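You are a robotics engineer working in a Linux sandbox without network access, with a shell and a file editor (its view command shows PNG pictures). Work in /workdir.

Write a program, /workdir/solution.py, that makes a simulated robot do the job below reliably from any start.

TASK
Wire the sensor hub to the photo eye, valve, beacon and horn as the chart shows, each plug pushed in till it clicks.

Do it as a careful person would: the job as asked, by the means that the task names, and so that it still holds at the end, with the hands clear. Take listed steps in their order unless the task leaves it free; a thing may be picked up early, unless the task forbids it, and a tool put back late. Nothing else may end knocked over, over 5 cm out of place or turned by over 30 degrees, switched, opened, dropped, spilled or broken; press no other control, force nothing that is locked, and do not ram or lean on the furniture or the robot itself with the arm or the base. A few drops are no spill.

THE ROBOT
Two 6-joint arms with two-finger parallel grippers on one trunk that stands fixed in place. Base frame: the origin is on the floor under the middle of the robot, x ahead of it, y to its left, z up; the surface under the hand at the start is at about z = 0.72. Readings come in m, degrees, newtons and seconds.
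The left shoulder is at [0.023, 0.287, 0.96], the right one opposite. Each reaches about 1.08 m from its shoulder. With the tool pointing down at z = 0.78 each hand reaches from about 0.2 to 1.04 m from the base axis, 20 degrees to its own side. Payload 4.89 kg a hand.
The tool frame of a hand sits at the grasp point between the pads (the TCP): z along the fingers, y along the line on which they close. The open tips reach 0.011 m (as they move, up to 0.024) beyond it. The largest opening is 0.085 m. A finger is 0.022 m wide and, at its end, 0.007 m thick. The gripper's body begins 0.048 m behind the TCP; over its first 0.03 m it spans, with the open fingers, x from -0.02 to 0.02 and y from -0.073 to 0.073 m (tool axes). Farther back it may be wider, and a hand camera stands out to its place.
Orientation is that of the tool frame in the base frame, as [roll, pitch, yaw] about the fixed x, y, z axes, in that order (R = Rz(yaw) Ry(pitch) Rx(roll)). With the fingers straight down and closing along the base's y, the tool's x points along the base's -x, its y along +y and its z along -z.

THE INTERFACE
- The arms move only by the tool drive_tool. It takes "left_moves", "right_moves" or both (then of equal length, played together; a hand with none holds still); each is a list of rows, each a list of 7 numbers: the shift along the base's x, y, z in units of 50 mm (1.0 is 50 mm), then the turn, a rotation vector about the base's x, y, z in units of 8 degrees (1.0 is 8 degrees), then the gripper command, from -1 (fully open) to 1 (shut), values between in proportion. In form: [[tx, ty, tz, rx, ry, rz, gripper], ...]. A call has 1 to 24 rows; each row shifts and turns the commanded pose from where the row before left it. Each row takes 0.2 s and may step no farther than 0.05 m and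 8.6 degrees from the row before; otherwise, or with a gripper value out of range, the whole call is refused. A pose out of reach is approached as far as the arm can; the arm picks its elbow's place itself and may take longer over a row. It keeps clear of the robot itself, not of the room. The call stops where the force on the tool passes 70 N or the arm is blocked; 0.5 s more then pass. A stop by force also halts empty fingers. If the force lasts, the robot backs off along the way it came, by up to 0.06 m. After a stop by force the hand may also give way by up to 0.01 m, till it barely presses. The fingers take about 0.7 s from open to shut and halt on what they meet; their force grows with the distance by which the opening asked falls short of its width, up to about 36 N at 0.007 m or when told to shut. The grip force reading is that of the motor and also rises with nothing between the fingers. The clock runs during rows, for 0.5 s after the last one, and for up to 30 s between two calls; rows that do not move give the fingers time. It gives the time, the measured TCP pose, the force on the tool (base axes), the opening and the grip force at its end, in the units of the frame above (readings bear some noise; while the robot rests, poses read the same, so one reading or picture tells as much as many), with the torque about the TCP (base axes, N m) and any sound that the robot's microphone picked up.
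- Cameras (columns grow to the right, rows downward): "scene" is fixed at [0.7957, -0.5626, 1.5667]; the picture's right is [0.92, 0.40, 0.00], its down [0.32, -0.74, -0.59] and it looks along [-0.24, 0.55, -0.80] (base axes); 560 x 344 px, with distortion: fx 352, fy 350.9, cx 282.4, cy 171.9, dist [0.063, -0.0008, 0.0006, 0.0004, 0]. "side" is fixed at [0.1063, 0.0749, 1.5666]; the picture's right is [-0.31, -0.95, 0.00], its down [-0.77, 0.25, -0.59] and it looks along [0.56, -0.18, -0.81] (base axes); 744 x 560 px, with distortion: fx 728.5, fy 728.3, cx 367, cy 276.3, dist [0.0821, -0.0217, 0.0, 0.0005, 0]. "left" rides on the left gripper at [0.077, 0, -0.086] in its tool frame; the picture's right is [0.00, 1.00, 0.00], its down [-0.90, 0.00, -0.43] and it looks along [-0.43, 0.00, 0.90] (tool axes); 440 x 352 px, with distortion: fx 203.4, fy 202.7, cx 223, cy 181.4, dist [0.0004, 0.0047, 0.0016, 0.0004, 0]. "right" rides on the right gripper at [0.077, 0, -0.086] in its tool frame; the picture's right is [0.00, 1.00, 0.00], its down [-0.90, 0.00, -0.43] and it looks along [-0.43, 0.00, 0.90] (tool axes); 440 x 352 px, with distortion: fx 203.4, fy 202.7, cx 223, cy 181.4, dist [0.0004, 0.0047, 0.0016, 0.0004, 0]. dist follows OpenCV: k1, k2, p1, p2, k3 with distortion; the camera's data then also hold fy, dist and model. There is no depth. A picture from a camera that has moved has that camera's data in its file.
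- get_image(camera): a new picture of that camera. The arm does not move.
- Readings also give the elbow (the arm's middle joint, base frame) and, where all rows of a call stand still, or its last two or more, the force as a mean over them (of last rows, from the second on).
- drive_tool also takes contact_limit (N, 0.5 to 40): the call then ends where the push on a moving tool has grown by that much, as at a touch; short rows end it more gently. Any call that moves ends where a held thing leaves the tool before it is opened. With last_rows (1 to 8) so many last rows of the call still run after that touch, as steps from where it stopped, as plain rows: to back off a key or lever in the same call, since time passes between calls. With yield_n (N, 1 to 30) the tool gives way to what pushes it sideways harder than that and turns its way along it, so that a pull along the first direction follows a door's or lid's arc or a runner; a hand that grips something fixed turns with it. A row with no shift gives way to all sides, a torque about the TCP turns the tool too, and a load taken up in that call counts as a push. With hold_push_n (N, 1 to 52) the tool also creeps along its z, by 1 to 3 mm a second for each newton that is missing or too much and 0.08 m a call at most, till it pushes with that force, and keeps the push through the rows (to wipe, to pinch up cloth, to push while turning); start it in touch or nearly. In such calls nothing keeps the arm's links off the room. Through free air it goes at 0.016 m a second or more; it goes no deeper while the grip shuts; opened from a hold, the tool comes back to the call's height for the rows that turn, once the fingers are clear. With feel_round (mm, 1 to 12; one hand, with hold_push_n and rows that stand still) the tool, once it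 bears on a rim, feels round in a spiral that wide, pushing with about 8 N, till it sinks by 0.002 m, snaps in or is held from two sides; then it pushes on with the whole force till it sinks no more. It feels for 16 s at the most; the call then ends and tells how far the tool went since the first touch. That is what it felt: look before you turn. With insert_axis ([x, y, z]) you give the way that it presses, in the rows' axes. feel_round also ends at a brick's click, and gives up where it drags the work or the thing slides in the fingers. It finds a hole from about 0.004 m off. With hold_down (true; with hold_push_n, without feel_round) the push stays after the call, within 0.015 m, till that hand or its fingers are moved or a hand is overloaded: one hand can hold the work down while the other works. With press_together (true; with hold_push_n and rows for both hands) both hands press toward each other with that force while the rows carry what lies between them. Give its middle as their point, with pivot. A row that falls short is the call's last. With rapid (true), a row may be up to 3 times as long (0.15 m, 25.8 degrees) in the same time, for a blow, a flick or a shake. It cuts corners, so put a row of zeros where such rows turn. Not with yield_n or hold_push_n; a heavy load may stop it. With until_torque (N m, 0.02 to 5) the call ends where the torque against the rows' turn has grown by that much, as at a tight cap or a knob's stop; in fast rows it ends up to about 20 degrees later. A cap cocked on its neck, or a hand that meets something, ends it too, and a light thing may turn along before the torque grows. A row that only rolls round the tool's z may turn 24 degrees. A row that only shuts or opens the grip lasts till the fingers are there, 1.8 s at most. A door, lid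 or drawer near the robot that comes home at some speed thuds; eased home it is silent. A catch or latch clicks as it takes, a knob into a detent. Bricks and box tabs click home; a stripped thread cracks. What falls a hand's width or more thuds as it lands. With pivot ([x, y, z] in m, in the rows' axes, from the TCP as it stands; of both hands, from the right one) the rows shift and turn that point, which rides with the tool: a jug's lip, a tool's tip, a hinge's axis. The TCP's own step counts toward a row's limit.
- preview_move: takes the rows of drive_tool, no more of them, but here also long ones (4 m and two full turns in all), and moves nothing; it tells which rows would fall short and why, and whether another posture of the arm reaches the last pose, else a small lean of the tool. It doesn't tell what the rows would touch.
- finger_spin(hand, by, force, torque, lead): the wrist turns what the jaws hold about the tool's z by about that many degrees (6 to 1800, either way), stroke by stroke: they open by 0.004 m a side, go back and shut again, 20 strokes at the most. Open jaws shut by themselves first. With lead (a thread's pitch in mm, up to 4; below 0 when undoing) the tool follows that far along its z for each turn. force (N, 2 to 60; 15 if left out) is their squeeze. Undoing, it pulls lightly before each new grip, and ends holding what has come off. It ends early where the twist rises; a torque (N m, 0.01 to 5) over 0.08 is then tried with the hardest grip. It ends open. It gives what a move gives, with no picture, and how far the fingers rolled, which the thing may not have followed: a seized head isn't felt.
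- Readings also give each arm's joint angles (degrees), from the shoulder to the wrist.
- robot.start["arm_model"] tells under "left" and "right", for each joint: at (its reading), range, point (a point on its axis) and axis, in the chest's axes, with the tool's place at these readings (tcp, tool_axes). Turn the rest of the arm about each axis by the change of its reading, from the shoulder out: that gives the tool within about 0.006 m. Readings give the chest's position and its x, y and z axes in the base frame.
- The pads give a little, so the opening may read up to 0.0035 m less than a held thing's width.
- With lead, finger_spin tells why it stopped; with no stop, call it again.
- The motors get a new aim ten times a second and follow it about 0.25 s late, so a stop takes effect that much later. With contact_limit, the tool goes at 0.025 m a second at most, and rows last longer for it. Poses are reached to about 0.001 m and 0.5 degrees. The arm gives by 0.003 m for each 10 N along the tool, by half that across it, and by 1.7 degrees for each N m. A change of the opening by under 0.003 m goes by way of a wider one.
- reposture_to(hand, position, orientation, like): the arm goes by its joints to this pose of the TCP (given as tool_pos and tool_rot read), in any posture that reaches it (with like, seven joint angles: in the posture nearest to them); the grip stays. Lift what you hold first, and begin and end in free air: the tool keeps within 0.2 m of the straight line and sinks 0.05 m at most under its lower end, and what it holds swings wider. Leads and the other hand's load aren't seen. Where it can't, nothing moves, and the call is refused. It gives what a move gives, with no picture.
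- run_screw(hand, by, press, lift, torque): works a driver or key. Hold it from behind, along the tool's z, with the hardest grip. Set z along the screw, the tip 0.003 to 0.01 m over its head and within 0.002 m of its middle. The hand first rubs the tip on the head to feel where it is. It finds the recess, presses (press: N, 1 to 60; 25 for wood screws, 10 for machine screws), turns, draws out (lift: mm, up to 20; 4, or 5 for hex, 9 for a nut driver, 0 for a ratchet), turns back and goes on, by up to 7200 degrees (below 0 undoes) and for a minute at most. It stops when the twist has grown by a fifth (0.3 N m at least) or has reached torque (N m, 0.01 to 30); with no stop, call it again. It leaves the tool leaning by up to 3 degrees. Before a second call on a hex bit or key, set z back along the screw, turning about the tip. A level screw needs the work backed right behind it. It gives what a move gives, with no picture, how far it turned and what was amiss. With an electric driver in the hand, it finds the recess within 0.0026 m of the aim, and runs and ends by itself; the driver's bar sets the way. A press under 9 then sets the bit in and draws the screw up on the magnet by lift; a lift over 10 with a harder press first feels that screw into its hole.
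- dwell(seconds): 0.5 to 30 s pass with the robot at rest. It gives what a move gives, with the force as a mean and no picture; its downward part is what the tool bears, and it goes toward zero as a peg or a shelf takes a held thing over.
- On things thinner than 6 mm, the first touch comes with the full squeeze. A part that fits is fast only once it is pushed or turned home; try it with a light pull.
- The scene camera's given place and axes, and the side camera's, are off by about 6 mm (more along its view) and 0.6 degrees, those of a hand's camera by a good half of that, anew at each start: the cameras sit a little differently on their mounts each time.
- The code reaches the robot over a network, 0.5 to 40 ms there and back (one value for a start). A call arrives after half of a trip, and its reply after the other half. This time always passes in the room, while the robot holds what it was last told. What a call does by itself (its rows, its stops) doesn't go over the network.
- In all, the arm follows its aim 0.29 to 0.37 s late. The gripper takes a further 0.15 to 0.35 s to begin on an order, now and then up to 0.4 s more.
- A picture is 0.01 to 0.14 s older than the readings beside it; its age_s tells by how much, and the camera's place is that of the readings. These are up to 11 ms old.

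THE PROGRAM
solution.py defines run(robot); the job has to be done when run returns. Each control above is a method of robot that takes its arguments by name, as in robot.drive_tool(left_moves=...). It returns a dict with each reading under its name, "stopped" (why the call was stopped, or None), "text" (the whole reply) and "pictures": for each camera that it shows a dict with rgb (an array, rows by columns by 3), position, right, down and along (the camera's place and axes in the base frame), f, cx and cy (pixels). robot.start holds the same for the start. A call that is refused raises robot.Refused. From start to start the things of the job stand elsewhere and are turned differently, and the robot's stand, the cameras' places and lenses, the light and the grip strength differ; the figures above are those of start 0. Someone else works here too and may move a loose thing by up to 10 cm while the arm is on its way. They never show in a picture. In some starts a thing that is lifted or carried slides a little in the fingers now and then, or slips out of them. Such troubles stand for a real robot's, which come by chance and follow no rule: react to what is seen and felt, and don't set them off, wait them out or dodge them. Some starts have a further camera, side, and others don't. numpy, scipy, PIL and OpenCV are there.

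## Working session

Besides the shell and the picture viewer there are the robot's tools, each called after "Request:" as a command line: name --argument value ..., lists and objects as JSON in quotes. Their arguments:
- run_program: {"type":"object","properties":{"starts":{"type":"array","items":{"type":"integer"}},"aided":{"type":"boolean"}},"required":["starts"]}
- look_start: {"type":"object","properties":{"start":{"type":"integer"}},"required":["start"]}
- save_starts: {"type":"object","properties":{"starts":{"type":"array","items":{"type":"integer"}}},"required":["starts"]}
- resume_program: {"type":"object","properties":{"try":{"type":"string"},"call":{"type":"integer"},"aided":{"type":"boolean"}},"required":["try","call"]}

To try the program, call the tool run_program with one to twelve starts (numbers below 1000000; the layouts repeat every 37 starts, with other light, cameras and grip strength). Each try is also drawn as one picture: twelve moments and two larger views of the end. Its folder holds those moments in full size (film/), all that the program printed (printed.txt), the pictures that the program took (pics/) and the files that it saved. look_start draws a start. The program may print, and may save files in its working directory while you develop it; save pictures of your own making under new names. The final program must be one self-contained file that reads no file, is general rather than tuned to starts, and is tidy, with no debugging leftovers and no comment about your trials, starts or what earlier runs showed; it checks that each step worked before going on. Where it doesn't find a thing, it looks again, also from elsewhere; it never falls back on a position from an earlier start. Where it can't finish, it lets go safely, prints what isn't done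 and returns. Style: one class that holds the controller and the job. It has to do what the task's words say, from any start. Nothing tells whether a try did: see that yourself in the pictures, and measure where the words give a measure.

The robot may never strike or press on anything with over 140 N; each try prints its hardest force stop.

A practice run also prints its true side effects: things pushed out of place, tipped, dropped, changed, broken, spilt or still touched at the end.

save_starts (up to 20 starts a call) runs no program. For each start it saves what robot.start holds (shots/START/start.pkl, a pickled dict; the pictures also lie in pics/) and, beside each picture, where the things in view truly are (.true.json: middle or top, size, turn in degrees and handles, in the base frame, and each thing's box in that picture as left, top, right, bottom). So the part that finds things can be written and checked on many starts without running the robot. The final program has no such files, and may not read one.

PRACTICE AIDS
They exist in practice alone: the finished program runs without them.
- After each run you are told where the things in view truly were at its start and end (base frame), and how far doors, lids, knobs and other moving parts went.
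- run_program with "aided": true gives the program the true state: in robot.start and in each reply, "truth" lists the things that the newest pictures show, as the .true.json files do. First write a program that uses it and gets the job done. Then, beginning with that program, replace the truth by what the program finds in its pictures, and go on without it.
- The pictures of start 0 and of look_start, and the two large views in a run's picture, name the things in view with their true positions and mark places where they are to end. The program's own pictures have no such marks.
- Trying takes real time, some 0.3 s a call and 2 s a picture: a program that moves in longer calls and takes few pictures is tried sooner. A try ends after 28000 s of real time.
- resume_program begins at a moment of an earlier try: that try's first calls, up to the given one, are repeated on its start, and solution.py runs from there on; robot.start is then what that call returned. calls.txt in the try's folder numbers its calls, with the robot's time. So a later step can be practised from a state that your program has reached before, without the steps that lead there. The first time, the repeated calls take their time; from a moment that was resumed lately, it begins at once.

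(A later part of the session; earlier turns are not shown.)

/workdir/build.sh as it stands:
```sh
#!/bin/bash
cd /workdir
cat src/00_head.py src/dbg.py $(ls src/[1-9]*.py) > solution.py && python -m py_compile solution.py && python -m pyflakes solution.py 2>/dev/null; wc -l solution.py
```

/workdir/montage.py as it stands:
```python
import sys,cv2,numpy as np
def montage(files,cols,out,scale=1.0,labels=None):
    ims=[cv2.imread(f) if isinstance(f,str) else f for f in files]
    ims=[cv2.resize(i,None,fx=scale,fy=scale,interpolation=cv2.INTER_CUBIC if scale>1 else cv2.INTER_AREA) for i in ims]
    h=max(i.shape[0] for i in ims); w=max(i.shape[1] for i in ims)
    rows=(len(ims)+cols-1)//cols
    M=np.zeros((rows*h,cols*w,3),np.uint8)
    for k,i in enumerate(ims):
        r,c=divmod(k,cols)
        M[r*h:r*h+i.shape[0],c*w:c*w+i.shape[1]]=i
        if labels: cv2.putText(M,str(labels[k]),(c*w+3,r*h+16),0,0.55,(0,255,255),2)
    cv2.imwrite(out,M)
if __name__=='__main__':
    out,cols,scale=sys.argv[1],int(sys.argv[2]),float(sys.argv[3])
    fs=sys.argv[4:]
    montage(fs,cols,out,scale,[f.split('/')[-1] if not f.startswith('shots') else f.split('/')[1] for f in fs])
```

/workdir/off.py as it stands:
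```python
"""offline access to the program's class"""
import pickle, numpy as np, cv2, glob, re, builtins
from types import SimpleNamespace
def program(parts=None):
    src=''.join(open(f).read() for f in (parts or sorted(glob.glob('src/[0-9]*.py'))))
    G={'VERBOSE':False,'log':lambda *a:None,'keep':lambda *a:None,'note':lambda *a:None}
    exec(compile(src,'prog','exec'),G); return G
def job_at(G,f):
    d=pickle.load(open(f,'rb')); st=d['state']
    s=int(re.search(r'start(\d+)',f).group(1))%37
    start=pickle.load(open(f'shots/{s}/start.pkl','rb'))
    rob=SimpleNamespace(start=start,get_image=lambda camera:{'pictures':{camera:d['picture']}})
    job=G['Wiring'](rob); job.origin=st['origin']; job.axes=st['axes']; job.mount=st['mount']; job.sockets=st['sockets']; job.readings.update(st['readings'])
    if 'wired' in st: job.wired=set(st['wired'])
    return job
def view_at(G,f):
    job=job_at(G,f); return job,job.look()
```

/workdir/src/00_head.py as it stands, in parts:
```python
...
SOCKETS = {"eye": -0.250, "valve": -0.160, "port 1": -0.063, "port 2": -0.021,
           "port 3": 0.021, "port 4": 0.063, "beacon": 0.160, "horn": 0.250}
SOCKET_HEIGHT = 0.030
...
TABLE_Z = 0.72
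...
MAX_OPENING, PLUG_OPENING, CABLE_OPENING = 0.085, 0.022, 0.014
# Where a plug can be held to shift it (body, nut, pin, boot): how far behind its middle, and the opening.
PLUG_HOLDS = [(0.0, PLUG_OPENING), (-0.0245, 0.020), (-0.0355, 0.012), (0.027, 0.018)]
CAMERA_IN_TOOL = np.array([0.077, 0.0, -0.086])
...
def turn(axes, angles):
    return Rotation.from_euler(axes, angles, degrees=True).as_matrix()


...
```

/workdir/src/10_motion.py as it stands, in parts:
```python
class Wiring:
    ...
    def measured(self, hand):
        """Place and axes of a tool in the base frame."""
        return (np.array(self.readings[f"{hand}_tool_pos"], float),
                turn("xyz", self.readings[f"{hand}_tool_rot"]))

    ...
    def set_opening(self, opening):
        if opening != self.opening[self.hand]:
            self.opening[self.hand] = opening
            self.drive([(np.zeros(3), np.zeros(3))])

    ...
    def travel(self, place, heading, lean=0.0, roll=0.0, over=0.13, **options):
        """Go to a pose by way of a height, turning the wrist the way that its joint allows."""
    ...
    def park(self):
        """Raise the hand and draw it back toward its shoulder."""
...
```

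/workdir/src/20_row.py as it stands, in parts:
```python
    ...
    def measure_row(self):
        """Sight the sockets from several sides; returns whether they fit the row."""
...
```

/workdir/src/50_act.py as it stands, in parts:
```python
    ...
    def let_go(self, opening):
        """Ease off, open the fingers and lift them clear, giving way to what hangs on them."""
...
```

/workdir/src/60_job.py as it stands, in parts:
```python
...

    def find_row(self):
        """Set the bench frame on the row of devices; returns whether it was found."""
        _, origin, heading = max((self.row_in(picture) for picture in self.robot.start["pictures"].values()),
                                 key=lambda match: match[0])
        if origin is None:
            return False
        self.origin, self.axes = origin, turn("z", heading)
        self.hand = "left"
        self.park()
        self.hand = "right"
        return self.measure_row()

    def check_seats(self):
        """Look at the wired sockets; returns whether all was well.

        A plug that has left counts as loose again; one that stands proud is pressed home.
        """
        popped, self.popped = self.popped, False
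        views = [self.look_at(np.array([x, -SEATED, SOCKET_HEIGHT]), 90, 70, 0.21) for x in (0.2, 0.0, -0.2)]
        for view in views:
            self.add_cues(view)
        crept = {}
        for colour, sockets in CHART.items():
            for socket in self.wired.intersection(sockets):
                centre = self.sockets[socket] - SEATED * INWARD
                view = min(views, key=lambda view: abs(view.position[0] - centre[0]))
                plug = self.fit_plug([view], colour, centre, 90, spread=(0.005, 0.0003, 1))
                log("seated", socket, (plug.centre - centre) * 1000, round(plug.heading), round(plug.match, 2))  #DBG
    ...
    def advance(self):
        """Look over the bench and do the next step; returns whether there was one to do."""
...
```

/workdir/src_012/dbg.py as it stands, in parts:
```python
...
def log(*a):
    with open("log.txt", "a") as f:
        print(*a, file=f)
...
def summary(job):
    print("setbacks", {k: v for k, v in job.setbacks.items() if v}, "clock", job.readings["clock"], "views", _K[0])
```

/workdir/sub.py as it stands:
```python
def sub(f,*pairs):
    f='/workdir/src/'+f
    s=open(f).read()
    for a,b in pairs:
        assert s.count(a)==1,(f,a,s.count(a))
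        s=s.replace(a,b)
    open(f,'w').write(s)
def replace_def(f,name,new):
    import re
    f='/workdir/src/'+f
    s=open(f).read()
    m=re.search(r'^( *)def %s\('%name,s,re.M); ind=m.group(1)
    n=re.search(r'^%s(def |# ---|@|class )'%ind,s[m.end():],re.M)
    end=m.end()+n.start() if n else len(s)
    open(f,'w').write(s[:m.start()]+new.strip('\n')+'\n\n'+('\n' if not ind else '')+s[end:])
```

View /tmp/a.png

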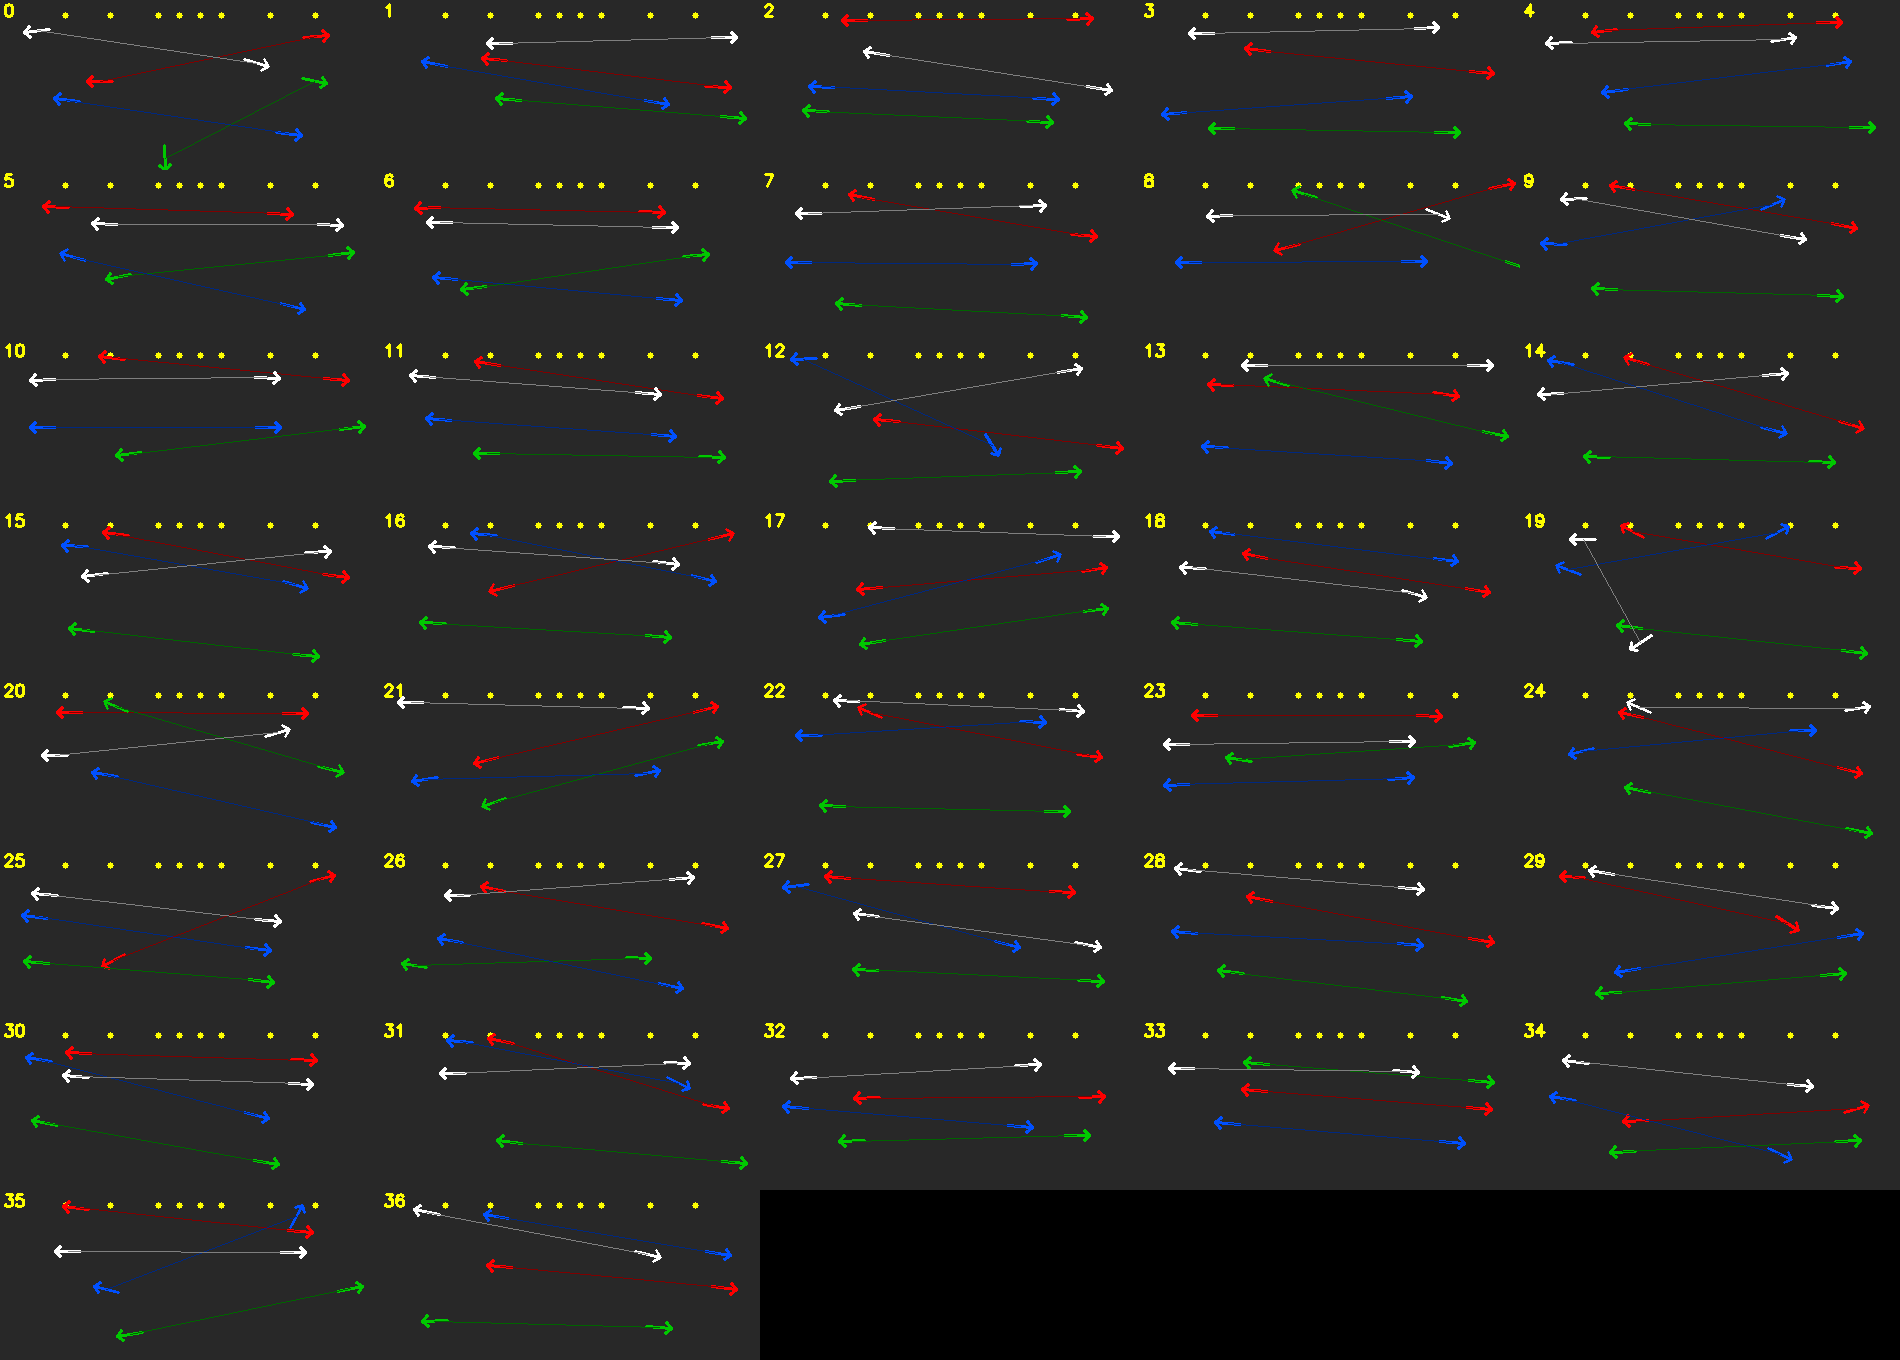

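```bash
cd /workdir && sed -i "s/get_image=lambda camera:{'pictures'/get_image=lambda camera:{'text':'','pictures'/" off.py && python t_att.py 012_start24:{8,16,20,44,48,68,77,86,95,127,191} 012_start19:8
```

```text
012_start24:8 laid 13
    TASK white horn  [282.2 -11.7   7. ]Traceback (most recent call last):
  File "/workdir/t_att.py", line 34, in <module>
    try: job.attend(task,views)
         ~~~~~~~~~~^^^^^^^^^^^^
  File "prog", line 1351, in attend
  File "prog", line 1245, in draw_out
TypeError: program.<locals>.<lambda>() got an unexpected keyword argument 'cables'
```

```bash
cd /workdir && sed -i "s/'note':lambda \*a:None/'note':lambda *a,**k:None/" off.py && python t_att.py 012_start24:{8,16,20,44,48,68,77,86,95,127,191} 012_start19:8 | grep -v TASK
```

```text
012_start24:8 laid 13
    draw_out [317.2  -5.3   7. ] 4 15 -36 to [ 260. -100.    7.] -19
    10.7s
012_start24:16 laid 157
    draw_out [-119.   -50.3    0. ] 160 0 38 to [-120. -110.    7.] 198
    5.5s
012_start24:20 laid 180
    draw_out [-188.   -53.5    7. ] 186 0 -36 to [-140. -120.    7.] 198
    4.7s
012_start24:44 laid 0
    draw_out [ 305.4 -161.2    7. ] 1 0 -36 to [ 250. -190.    7.] -12
    4.7s
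012_start24:48 laid 302
    draw_out [-189.8 -113.5    7. ] 158 0 -36 to [ -90. -100.    7.] 155
    4.9s
012_start24:68 laid 173
    draw_out [-168.4 -121.1    7. ] 174 0 -36 to [-130. -160.    7.] 183
    5.2s
012_start24:77 laid 150
    draw_out [-148.3  -93.6    4.2] 145 0 -36 to [ -80. -100.    7.] 161
    7.2s
012_start24:86 laid 138
    direct
    5.9s
012_start24:95 laid 160
    unsure [-124.3 -120.6    6.8] 160 0.62
    draw_out [-158.2 -109.9    6.7] 160 0 -36 to [-120. -160.    7.] 180
    6.5s
012_start24:127 laid 136
    draw_out [-125.7  -90.5    4.9] 134 0 -36 to [ -80. -210.    7.] 199
    5.6s
012_start24:191 laid 162
    draw_out [-162.6 -120.5    7. ] 162 0 -36 to [-120. -210.    7.] 196
    3.2s
012_start19:8 laid 150
    draw_out [-114.9  -32.7    7. ] 340 8 27 to [-130. -100.    7.] 184
    4.5s
```

View /tmp/a.png

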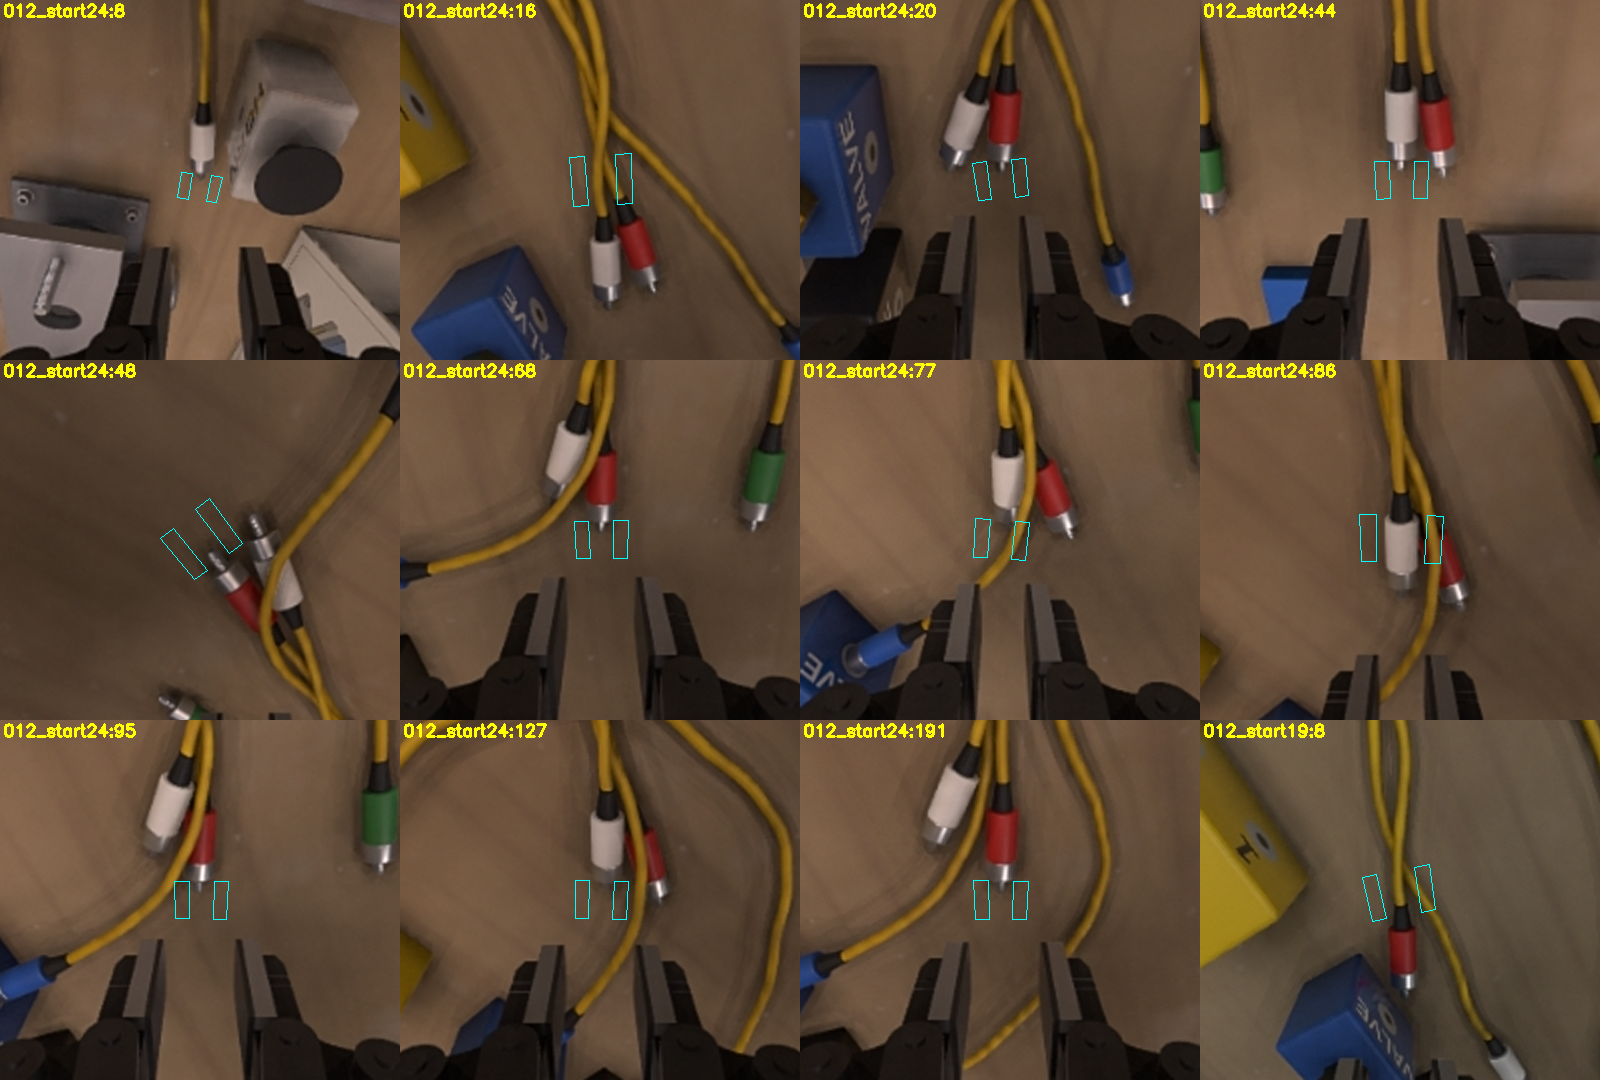

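```bash
cd /workdir && python - <<'E'
from sub import *
sub('00_head.py',('(-0.0355, 0.012)','(-0.0345, 0.012)'))
replace_def('60_job.py','find_row','''
    def find_row(self):
        """Set the bench frame on the row of devices; returns whether it was found.

        If the first pictures don't show it, the hand looks round from high up.
        """
        self.hand = "left"
        self.park()
        self.hand = "right"
        pictures = list(self.robot.start["pictures"].values())
        for heading in (None, 0, 40, -40):
            if heading is not None:
                self.park()
                self.origin, self.axes = np.array([0.0, 0.0, TABLE_Z]), np.eye(3)
                self.mount = np.zeros(6)
                self.sockets = {name: np.array([x, 0.0, SOCKET_HEIGHT]) for name, x in SOCKETS.items()}
                self.travel(np.array([0.42, -0.1, 0.40]), heading, 35, rest=2)
                pictures = [self.robot.get_image(camera=camera)["pictures"][camera]
                            for camera in ("right", "scene")]
            score, origin, along = max(map(self.row_in, pictures), key=lambda match: match[0])
            log("row", score, origin, along)  #DBG
            if score > 2.7:
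                self.origin, self.axes = origin, turn("z", along)
                if self.measure_row():
                    return True
        return False
''')
replace_def('60_job.py','work','''
    def wire(self):
        """Go on till a last look shows every plug home, or nothing more can be done."""
        self.set_opening(PLUG_OPENING)
        for _ in range(45):
            if self.popped or len(self.wired) == len(SOCKETS):
                if self.check_seats() and len(self.wired) == len(SOCKETS):
                    return
            elif not self.advance():
                return

    def work(self):
        try:
            if self.find_row():
                self.wire()
            else:
                print("The row of devices was not found.")
        except self.robot.Refused as refusal:
            print(f"A move was refused: {refusal}")
            self.aim[self.hand] = self.measured(self.hand)
            self.let_go(PLUG_OPENING)
        self.park()
        missing = [name for name in SOCKETS if name not in self.wired]
        print(f"Not done: no plug in {', '.join(missing)}." if missing else "All eight plugs clicked home.")
        summary(self)  #DBG
''')
s=open('src/60_job.py').read()
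print(s[-420:])
E
./build.sh
```

```text
    except self.robot.Refused as refusal:
            print(f"A move was refused: {refusal}")
            self.aim[self.hand] = self.measured(self.hand)
            self.let_go(PLUG_OPENING)
        self.park()
        missing = [name for name in SOCKETS if name not in self.wired]
        print(f"Not done: no plug in {', '.join(missing)}." if missing else "All eight plugs clicked home.")
        summary(self)  #DBG


1434 solution.py
```

```bash
cd /workdir && printf 'def run(robot):\n    Wiring(robot).work()\n' > /tmp/r && python - <<'E'
s=open('/workdir/src/60_job.py').read().rstrip('\n')+'\n\n\n'+open('/tmp/r').read()
open('/workdir/src/60_job.py','w').write(s)
E
./build.sh; tail -6 solution.py
```

```text
1437 solution.py
        print(f"Not done: no plug in {', '.join(missing)}." if missing else "All eight plugs clicked home.")
        summary(self)  #DBG


def run(robot):
    Wiring(robot).work()
```

Request:
run_program --starts '[24,0,19,12,4,8,35,34,36,29]'

```text
start 24: the program ran to its end; ended at 600 s after 257 calls; force stops 0; side effects: none; picture: runs/013_start24/film.png
truly, at the start (base frame, m): lead with red plugs middle [0.73, -0.057, 0.726]; red plug middle [0.602, 0.129, 0.727], turned -144.0 degrees; red plug middle [0.852, -0.245, 0.727], turned -144.0 degrees; lead with green plugs middle [0.648, -0.169, 0.723]; green plug middle [0.784, -0.348, 0.727], turned 48.0 degrees; green plug middle [0.511, 0.009, 0.727], turned -132.0 degrees; lead with white plugs middle [0.764, -0.034, 0.725]; white plug middle [0.623, 0.13, 0.729], turned 43.0 degrees; white plug middle [0.946, -0.164, 0.727], turned 57.0 degrees; lead with blue plugs middle [0.669, 0.024, 0.726]; blue plug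 middle [0.836, -0.124, 0.727], turned -134.0 degrees; blue plug middle [0.479, 0.141, 0.727], turned -117.0 degrees
truly, at the end (base frame, m): lead with red plugs middle [0.695, -0.073, 0.733]; red plug middle [0.696, 0.078, 0.75], turned 138.0 degrees; red plug middle [0.854, -0.079, 0.75], turned -49.0 degrees; lead with green plugs middle [0.573, 0.05, 0.735]; green plug middle [0.726, 0.049, 0.75], turned -48.0 degrees; green plug middle [0.564, 0.211, 0.75], turned 137.0 degrees; lead with white plugs middle [0.758, -0.134, 0.735]; white plug middle [0.756, 0.019, 0.75], turned -46.0 degrees; white plug middle [0.918, -0.143, 0.75], turned 136.0 degrees; lead with blue plugs middle [0.632, -0.011, 0.736]; blue plug middle [0.785, -0.011, 0.75], turned 125.0 degrees; blue plug middle [0.628, 0.145, 0.749], turned -50.0 degrees
All eight plugs clicked home.
setbacks {'port 2': 1, 'port 3': 1.25, 'horn': 0.25} clock 600.3 views 74

start 0: the program ran to its end; ended at 917 s after 385 calls; force stops 0; side effects: none; picture: runs/013_start0/film.png
truly, at the start (base frame, m): lead with red plugs middle [0.688, -0.087, 0.724]; red plug middle [0.503, 0.033, 0.727], turned -133.0 degrees; red plug middle [0.877, -0.202, 0.727], turned -130.0 degrees; lead with green plugs middle [0.662, -0.129, 0.725]; green plug middle [0.812, -0.264, 0.727], turned -149.0 degrees; green plug middle [0.49, -0.167, 0.727], turned -49.0 degrees; lead with white plugs middle [0.637, 0.034, 0.724]; white plug middle [0.483, 0.194, 0.727], turned 53.0 degrees; white plug middle [0.753, -0.157, 0.728], turned 13.0 degrees; lead with blue plugs middle [0.567, -0.125, 0.723]; blue plug middle [0.702, -0.304, 0.727], turned 55.0 degrees; blue plug middle [0.429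, 0.053, 0.727], turned 25.0 degrees; wiring chart middle [0.819, 0.184, 0.853], turned -44.0 degrees
truly, at the end (base frame, m): lead with red plugs middle [0.66, -0.11, 0.734]; red plug middle [0.661, 0.043, 0.75], turned -126.0 degrees; red plug middle [0.819, -0.115, 0.75], turned -49.0 degrees; lead with green plugs middle [0.526, 0.037, 0.74]; green plug middle [0.69, 0.013, 0.751], turned -66.0 degrees; green plug middle [0.528, 0.175, 0.75], turned 147.0 degrees; lead with white plugs middle [0.723, -0.17, 0.734]; white plug middle [0.72, -0.017, 0.749], turned -58.0 degrees; white plug middle [0.882, -0.179, 0.75], turned 130.0 degrees; lead with blue plugs middle [0.595, -0.045, 0.736]; blue plug middle [0.75, -0.046, 0.75], turned -46.0 degrees; blue plug middle [0.592, 0.111, 0.75], turned 140.0 degrees
All eight plugs clicked home.
setbacks {'eye': 1.5, 'port 2': 1.5, 'beacon': 0.5} clock 916.9 views 105

start 19: the program ran to its end; ended at 563 s after 225 calls; force stops 0; side effects: none; picture: runs/013_start19/film.png
truly, at the start (base frame, m): lead with red plugs middle [0.748, -0.056, 0.724]; red plug middle [0.639, 0.133, 0.727], turned 178.0 degrees; red plug middle [0.899, -0.22, 0.727], turned -140.0 degrees; lead with green plugs middle [0.649, -0.173, 0.724]; green plug middle [0.79, -0.348, 0.727], turned -141.0 degrees; green plug middle [0.503, -0.002, 0.728], turned -134.0 degrees; lead with white plugs middle [0.627, 0.028, 0.725]; white plug middle [0.557, 0.189, 0.727], turned -132.0 degrees; white plug middle [0.497, -0.039, 0.728], turned 89.0 degrees; lead with blue plugs middle [0.642, 0.011, 0.729]; blue plug middle [0.846, -0.07, 0.727], turned 75.0 degrees; blue plug middle [0.494, 0.166, 0.727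], turned 27.0 degrees; clamp plate middle [0.912, -0.417, 0.726], turned -45.0 degrees; wiring chart middle [0.904, 0.248, 0.853], turned -40.0 degrees
truly, at the end (base frame, m): lead with red plugs middle [0.741, -0.032, 0.734]; red plug middle [0.697, 0.078, 0.75], turned 136.0 degrees; red plug middle [0.854, -0.08, 0.75], turned -49.0 degrees; lead with green plugs middle [0.573, 0.05, 0.738]; green plug middle [0.726, 0.049, 0.75], turned -45.0 degrees; green plug middle [0.564, 0.21, 0.75], turned 138.0 degrees; lead with white plugs middle [0.758, -0.093, 0.743]; white plug middle [0.916, -0.142, 0.75], turned -49.0 degrees; white plug middle [0.756, 0.019, 0.75], turned -37.0 degrees; lead with blue plugs middle [0.635, 0.004, 0.735]; blue plug middle [0.786, -0.011, 0.75], turned 136.0 degrees; blue plug middle [0.628, 0.147, 0.75], turned -49.0 degrees
All eight plugs clicked home.
setbacks {'port 1': 0.25, 'horn': 0.25} clock 563.3 views 65

start 12: the program ran to its end; ended at 562 s after 239 calls; force stops 0; side effects: none; picture: runs/013_start12/film.png
truly, at the start (base frame, m): lead with red plugs middle [0.717, -0.053, 0.723]; red plug middle [0.569, 0.116, 0.727], turned -121.0 degrees; red plug middle [0.865, -0.222, 0.727], turned -144.0 degrees; lead with green plugs middle [0.596, -0.059, 0.723]; green plug middle [0.768, -0.203, 0.727], turned 61.0 degrees; green plug middle [0.423, 0.085, 0.727], turned -120.0 degrees; lead with white plugs middle [0.717, 0.065, 0.723]; white plug middle [0.527, 0.186, 0.727], turned 34.0 degrees; white plug middle [0.907, -0.054, 0.727], turned -127.0 degrees; lead with blue plugs middle [0.66, 0.149, 0.726]; blue plug middle [0.692, -0.062, 0.727], turned 172.0 degrees;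 blue plug middle [0.527, 0.318, 0.727], turned -128.0 degrees; wiring chart middle [0.902, 0.26, 0.853], turned -54.0 degrees
truly, at the end (base frame, m): lead with red plugs middle [0.695, -0.004, 0.736]; red plug middle [0.696, 0.149, 0.75], turned 140.0 degrees; red plug middle [0.854, -0.009, 0.75], turned -61.0 degrees; lead with green plugs middle [0.571, 0.121, 0.738]; green plug middle [0.726, 0.119, 0.75], turned -51.0 degrees; green plug middle [0.564, 0.281, 0.75], turned 143.0 degrees; lead with white plugs middle [0.755, -0.056, 0.737]; white plug middle [0.756, 0.09, 0.75], turned 139.0 degrees; white plug middle [0.918, -0.072, 0.75], turned -46.0 degrees; lead with blue plugs middle [0.632, 0.058, 0.734]; blue plug middle [0.785, 0.06, 0.75], turned -45.0 degrees; blue plug middle [0.627, 0.217, 0.749], turned 134.0 degrees; wiring chart middle [0.902, 0.26, 0.853], turned -54.0 degrees
All eight plugs clicked home.
setbacks {'valve': 0.25, 'port 1': 0.25, 'horn': 0.25} clock 561.8 views 69

start 4: the program ran to its end; ended at 610 s after 254 calls; force stops 0; side effects: none; picture: runs/013_start4/film.png
truly, at the start (base frame, m): lead with red plugs middle [0.762, 0.017, 0.727]; red plug middle [0.591, 0.163, 0.727], turned 53.0 degrees; red plug middle [0.926, -0.137, 0.727], turned 45.0 degrees; lead with green plugs middle [0.669, -0.176, 0.723]; green plug middle [0.828, -0.334, 0.727], turned 56.0 degrees; green plug middle [0.509, -0.018, 0.727], turned -124.0 degrees; lead with white plugs middle [0.668, 0.049, 0.723]; white plug middle [0.509, 0.208, 0.727], turned 41.0 degrees; white plug middle [0.836, -0.098, 0.727], turned -125.0 degrees; lead with blue plugs middle [0.703, -0.074, 0.723]; blue plug middle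 [0.882, -0.209, 0.727], turned 54.0 degrees; blue plug middle [0.523, 0.062, 0.727], turned 52.0 degrees
truly, at the end (base frame, m): lead with red plugs middle [0.702, -0.079, 0.737]; red plug middle [0.696, 0.078, 0.75], turned -44.0 degrees; red plug middle [0.854, -0.079, 0.75], turned 135.0 degrees; lead with green plugs middle [0.572, 0.05, 0.735]; green plug middle [0.726, 0.049, 0.75], turned -48.0 degrees; green plug middle [0.564, 0.21, 0.75], turned -166.0 degrees; lead with white plugs middle [0.754, -0.129, 0.738]; white plug middle [0.756, 0.019, 0.75], turned -49.0 degrees; white plug middle [0.918, -0.143, 0.75], turned -46.0 degrees; lead with blue plugs middle [0.632, -0.009, 0.734]; blue plug middle [0.785, -0.011, 0.75], turned -44.0 degrees; blue plug middle [0.628, 0.147, 0.75], turned 149.0 degrees
All eight plugs clicked home.
setbacks {'port 1': 0.25, 'beacon': 1.25, 'horn': 1} clock 610.4 views 73

start 8: the program ran to its end; ended at 644 s after 280 calls; force stops 0; side effects: none; picture: runs/013_start8/film.png
truly, at the start (base frame, m): lead with red plugs middle [0.775, -0.118, 0.723]; red plug middle [0.576, -0.016, 0.727], turned -120.0 degrees; red plug middle [0.971, -0.226, 0.727], turned -120.0 degrees; lead with green plugs middle [0.783, -0.16, 0.725]; green plug middle [0.882, -0.362, 0.727], turned -156.0 degrees; green plug middle [0.675, 0.037, 0.727], turned -154.0 degrees; lead with white plugs middle [0.698, -0.012, 0.724]; white plug middle [0.523, 0.123, 0.727], turned 30.0 degrees; white plug middle [0.84, -0.178, 0.728], turned -32.0 degrees; lead with blue plugs middle [0.578, -0.057, 0.723]; blue plug middle [0.74, -0.213, 0.727], turned 47.0 degrees; blue plug middle [0.414, 0.098,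 0.727], turned 46.0 degrees; wiring chart middle [0.912, 0.127, 0.853], turned -24.0 degrees
truly, at the end (base frame, m): lead with red plugs middle [0.676, -0.102, 0.739]; red plug middle [0.661, 0.043, 0.75], turned -73.0 degrees; red plug middle [0.818, -0.115, 0.751], turned -40.0 degrees; lead with green plugs middle [0.557, 0.007, 0.736]; green plug middle [0.691, 0.013, 0.751], turned -49.0 degrees; green plug middle [0.529, 0.174, 0.75], turned 136.0 degrees; lead with white plugs middle [0.713, -0.136, 0.734]; white plug middle [0.72, -0.016, 0.75], turned -47.0 degrees; white plug middle [0.88, -0.178, 0.75], turned 132.0 degrees; lead with blue plugs middle [0.589, -0.021, 0.736]; blue plug middle [0.75, -0.046, 0.75], turned 141.0 degrees; blue plug middle [0.592, 0.112, 0.75], turned -49.0 degrees
All eight plugs clicked home.
setbacks {'eye': 0.25, 'port 2': 2.25, 'beacon': 0.25} clock 644.0 views 77

start 35: the program ran to its end; ended at 584 s after 252 calls; force stops 0; side effects: none; picture: runs/013_start35/film.png
truly, at the start (base frame, m): lead with red plugs middle [0.692, 0.069, 0.724]; red plug middle [0.542, 0.237, 0.727], turned 41.0 degrees; red plug middle [0.843, -0.098, 0.727], turned 44.0 degrees; lead with green plugs middle [0.647, -0.137, 0.723]; green plug middle [0.841, -0.25, 0.727], turned 77.0 degrees; green plug middle [0.453, -0.024, 0.727], turned -100.0 degrees; lead with white plugs middle [0.639, 0.033, 0.723]; white plug middle [0.472, 0.183, 0.727], turned -126.0 degrees; white plug middle [0.805, -0.12, 0.727], turned -133.0 degrees; lead with blue plugs middle [0.65, -0.054, 0.726]; blue plug middle [0.858, -0.07, 0.729], turned 60.0 degrees; blue plug middle [0.478, 0.075, 0.727], turned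 32.0 degrees; clamp plate middle [0.877, -0.382, 0.726], turned -45.0 degrees; wiring chart middle [0.833, 0.323, 0.853], turned -62.0 degrees; wing nut middle [0.979, -0.491, 0.733], turned -45.0 degrees
truly, at the end (base frame, m): lead with red plugs middle [0.659, -0.039, 0.735]; red plug middle [0.661, 0.114, 0.75], turned 135.0 degrees; red plug middle [0.819, -0.044, 0.75], turned -45.0 degrees; lead with green plugs middle [0.537, 0.086, 0.736]; green plug middle [0.691, 0.084, 0.75], turned -52.0 degrees; green plug middle [0.529, 0.246, 0.75], turned 138.0 degrees; lead with white plugs middle [0.723, -0.099, 0.735]; white plug middle [0.72, 0.054, 0.75], turned 136.0 degrees; white plug middle [0.882, -0.108, 0.75], turned -66.0 degrees; lead with blue plugs middle [0.6, 0.025, 0.735]; blue plug middle [0.75, 0.025, 0.75], turned -60.0 degrees; blue plug middle [0.592, 0.182, 0.75], turned -58.0 degrees
All eight plugs clicked home.
setbacks {'port 1': 0.25, 'port 3': 1, 'port 4': 0.25, 'beacon': 0.25} clock 584.3 views 73

start 34: the program ran to its end; ended at 428 s after 200 calls; force stops 0; side effects: none; picture: runs/013_start34/film.png
truly, at the start (base frame, m): lead with red plugs middle [0.676, -0.138, 0.724]; red plug middle [0.524, 0.023, 0.727], turned -135.0 degrees; red plug middle [0.858, -0.266, 0.727], turned -117.0 degrees; lead with green plugs middle [0.632, -0.151, 0.723]; green plug middle [0.8, -0.3, 0.727], turned 58.0 degrees; green plug middle [0.462, -0.003, 0.727], turned -119.0 degrees; lead with white plugs middle [0.665, 0.02, 0.723]; white plug middle [0.52, 0.191, 0.727], turned 34.0 degrees; white plug middle [0.809, -0.153, 0.727], turned -158.0 degrees; lead with blue plugs middle [0.574,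 -0.03, 0.726]; blue plug middle [0.685, -0.225, 0.728], turned 16.0 degrees; blue plug middle [0.45, 0.158, 0.727], turned 36.0 degrees; wiring chart middle [0.938, 0.115, 0.853], turned -47.0 degrees
truly, at the end (base frame, m): lead with red plugs middle [0.696, -0.075, 0.737]; red plug middle [0.696, 0.078, 0.75], turned 142.0 degrees; red plug middle [0.854, -0.079, 0.75], turned -49.0 degrees; lead with green plugs middle [0.571, 0.051, 0.736]; green plug middle [0.726, 0.049, 0.75], turned -45.0 degrees; green plug middle [0.564, 0.211, 0.75], turned -51.0 degrees; lead with white plugs middle [0.759, -0.135, 0.734]; white plug middle [0.756, 0.019, 0.75], turned 137.0 degrees; white plug middle [0.918, -0.143, 0.75], turned -55.0 degrees; lead with blue plugs middle [0.629, -0.007, 0.736]; blue plug middle [0.785, -0.01, 0.75], turned 135.0 degrees; blue plug middle [0.628, 0.147, 0.75], turned -46.0 degrees
All eight plugs clicked home.
setbacks {'port 1': 1} clock 427.8 views 61

start 36: the program ran to its end; ended at 637 s after 287 calls; force stops 0; side effects: none; picture: runs/013_start36/film.png
truly, at the start (base frame, m): lead with red plugs middle [0.75, -0.078, 0.723]; red plug middle [0.604, 0.093, 0.727], turned -130.0 degrees; red plug middle [0.896, -0.249, 0.727], turned -143.0 degrees; lead with green plugs middle [0.592, -0.055, 0.723]; green plug middle [0.748, -0.216, 0.727], turned 55.0 degrees; green plug middle [0.434, 0.105, 0.727], turned -125.0 degrees; lead with white plugs middle [0.704, 0.09, 0.723]; white plug middle [0.574, 0.273, 0.727], turned 30.0 degrees; white plug middle [0.833, -0.095, 0.727], turned -177.0 degrees; lead with blue plugs middle [0.802, -0.01, 0.723]; blue plug middle [0.935, -0.191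, 0.727], turned 37.0 degrees; blue plug middle [0.668, 0.17, 0.727], turned 36.0 degrees
truly, at the end (base frame, m): lead with red plugs middle [0.733, -0.041, 0.735]; red plug middle [0.732, 0.114, 0.75], turned -68.0 degrees; red plug middle [0.889, -0.044, 0.75], turned 138.0 degrees; lead with green plugs middle [0.606, 0.086, 0.738]; green plug middle [0.761, 0.084, 0.75], turned -51.0 degrees; green plug middle [0.599, 0.246, 0.75], turned 154.0 degrees; lead with white plugs middle [0.793, -0.1, 0.736]; white plug middle [0.791, 0.054, 0.75], turned -45.0 degrees; white plug middle [0.951, -0.109, 0.75], turned 133.0 degrees; lead with blue plugs middle [0.662, 0.028, 0.736]; blue plug middle [0.821, 0.025, 0.75], turned -45.0 degrees; blue plug middle [0.663, 0.182, 0.75], turned 135.0 degrees; wiring chart middle [0.932, 0.258, 0.853], turned -38.0 degrees
All eight plugs clicked home.
setbacks {'valve': 0.25, 'port 1': 0.5, 'port 3': 0.25, 'port 4': 1} clock 636.6 views 84

start 29: the program ran to its end; ended at 443 s after 203 calls; force stops 0; side effects: none; picture: runs/013_start29/film.png
truly, at the start (base frame, m): lead with red plugs middle [0.644, 0.019, 0.725]; red plug middle [0.495, 0.185, 0.727], turned -126.0 degrees; red plug middle [0.752, -0.172, 0.727], turned -160.0 degrees; lead with green plugs middle [0.572, -0.172, 0.723]; green plug middle [0.751, -0.308, 0.727], turned 63.0 degrees; green plug middle [0.393, -0.036, 0.727], turned -117.0 degrees; lead with white plugs middle [0.686, -0.024, 0.725]; white plug middle [0.545, 0.152, 0.727], turned -140.0 degrees; white plug middle [0.83, -0.197, 0.727], turned -141.0 degrees; lead with blue plugs middle [0.641, -0.151, 0.723]; blue plug middle [0.829, -0.273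, 0.727], turned 58.0 degrees; blue plug middle [0.452, -0.029, 0.727], turned 56.0 degrees; wiring chart middle [0.877, 0.215, 0.853], turned -47.0 degrees
truly, at the end (base frame, m): lead with red plugs middle [0.661, -0.109, 0.733]; red plug middle [0.661, 0.043, 0.75], turned -56.0 degrees; red plug middle [0.818, -0.115, 0.75], turned 138.0 degrees; lead with green plugs middle [0.536, 0.016, 0.735]; green plug middle [0.69, 0.013, 0.75], turned -52.0 degrees; green plug middle [0.529, 0.175, 0.75], turned 139.0 degrees; lead with white plugs middle [0.722, -0.169, 0.735]; white plug middle [0.72, -0.016, 0.75], turned 128.0 degrees; white plug middle [0.882, -0.178, 0.75], turned -63.0 degrees; lead with blue plugs middle [0.596, -0.045, 0.735]; blue plug middle [0.75, -0.046, 0.75], turned -52.0 degrees; blue plug middle [0.592, 0.111, 0.75], turned 172.0 degrees
All eight plugs clicked home.
setbacks {'port 1': 0.25} clock 443.2 views 61
```

```bash
cd /workdir && python an.py 013
```

```text
== 013_start0 17 tasks
 v8 red beacon aside (258, -39): h6; draw lever43->(260,-100,h-7)
 v24 green eye (-59, -283): h261; loops 261; draw lever0->(-150,-240,h217)
 v34 red beacon (275, -100): h13; draw lever-24->(260,-180,h-13)
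 v38 green port 2 (272, -120): h3; ok; lost; haul_in [ -58. -314.2 0. ] 255 [ -47.1 -267.5 0. ]; lost; haul_in [ 87.5 -311.9 0. ] 300 [ 71.5 -267.9 0. ]; HEARD pop
 v50 green eye (-178, -161): unsure [-178.3 -160.8 6.9] 271 0.44; draw lever0->(-280,-120,h230); hold width 0.0 [-178. -160.7 26.1]; SETBACK; seated port 2 [-0.  -4.7 -0.2] 91 0.0
 v58 green port 2 (145, -160): h308; draw lever-24->(150,-110,h-25)
 v62 green port 2 (142, -139): h319; draw lever38->(150,-100,h-15); hold width 0.0136 [ 113.2 -115. 38.9]; SETBACK
 v72 green eye (112, -131): h318; loops 317; draw lever27->(-150,-100,h217)
 v76 green port 2 (129, -141): h319; draw lever27->(90,-100,h-19)
== 013_start12 11 tasks
 v14 white horn (324, 17): h35; draw lever87->(260,-100,h-9)
 v30 blue valve (-301, -20): h154; draw lever-34->(-280,-100,h178)
 v40 red port 1 (-133, -132): h166; draw lever-34->(-100,-100,h154)
 v62 green port 2 (98, -221): h351; ok; seated valve [ 0.  -3.3 -0. ] 91 0.82
== 013_start19 10 tasks
 v8 red port 1 aside (-138, -21): h152; draw lever27->(-130,-100,h184)
 v18 white horn (-237, -16): h167; loops -193; draw lever122->(20,-150,h-55)
 v34 red port 1 (-129, -112): h186; depth2.4; SLID[-22.0, 1.0, 0.0146][-19.0, 1.0, 0.0137]; ok
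== 013_start24 12 tasks
 v8 white horn (281, -12): h11; draw lever-34->(260,-100,h-19)
 v18 white port 3 (-132, -41): h155; draw lever38->(-100,-120,h189)
 v34 white port 3 (-114, -125): h172; draw lever27->(-90,-170,h184); shift stopped [ -74.6 -142.1 67.4] stopped in row 2 (right h; SETBACK
 v51 green port 2 (296, -260): h350; depth-0.2; nudge [ -2.5 -13.8 0. ]; SETBACK
== 013_start29 9 tasks
 v26 red port 1 (-198, -37): h154; draw lever46->(-190,-100,h174)
== 013_start34 9 tasks
 v26 red port 1 (-125, -151): h152; width 0.0036; SETBACK
== 013_start35 12 tasks
 v14 blue port 4 (192, -22): h35; draw lever63->(190,-120,h-2)
 v18 red beacon (208, -63): h357; draw lever43->(260,-110,h-17)
 v28 red port 1 (-191, -9): h152; slide_out [-128.2 -42.5 0. ] 73 120 120 0
 v44 white port 3 (-116, -112): h168; depth0.3; nudge [ 6. 27.4 -0. ]; SETBACK
== 013_start36 13 tasks
 v14 blue port 4 (296, -50): h0; SLID[-20.5, 1.0, 0.0145][-26.5, 1.0, 0.0145]; SETBACK
 v20 blue valve (-150, -15): h171; draw lever39->(-180,-100,h193)
 v24 white port 3 (-103, -76): h157; draw lever38->(-90,-170,h190)
 v40 red port 1 (-133, -123): h176; draw lever27->(-90,-110,h168)
 v44 red beacon (349, -161): h356; ok; lost; lost
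 v55 red port 1 (-144, -95): h149; draw lever27->(-100,-100,h146)
== 013_start4 12 tasks
 v8 red beacon (247, -6): h360; draw lever42->(190,-160,h-48); hold width 0.0133 [205.2 -6.2 31.7]; SETBACK
 v12 red port 1 (-193, -31): h188; draw lever85->(-170,-100,h209)
 v22 red beacon (277, -13): h26; draw lever69->(260,-130,h-10)
 v26 white horn (161, -92): h356; depth1.0; nudge [ 1. 20. -0.]; SETBACK
== 013_start8 13 tasks
 v8 green eye aside (-44, -12): h163; draw lever136->(10,-120,h204)
 v18 red beacon (305, -2): h23; draw lever98->(260,-110,h-16)
 v22 white horn (212, -65): h14; depth2.1; pushed [ 0.8 -10.2 -0.1]; felt [ 0.8 0.7 -1.3] heard: snap
 v40 green eye (-3, -142): h180; depth1.7; pushed [ 0.4 -9.3 0.1]; felt [1.2 0.6 2.3] heard: snap
 v46 green port 2 (139, -150): h357; draw lever48->(80,-210,h-31); shift stopped [ 59. -148.5 31.9] stopped in row 4 (right han; SETBACK
 v50 green port 2 (104, -153): h9; z10.7 p5; depth-0.3; nudge [-2.2 13.8 0. ]; SETBACK
 v66 green port 2 (106, -149): h10; draw lever-34->(80,-200,h-11)
```

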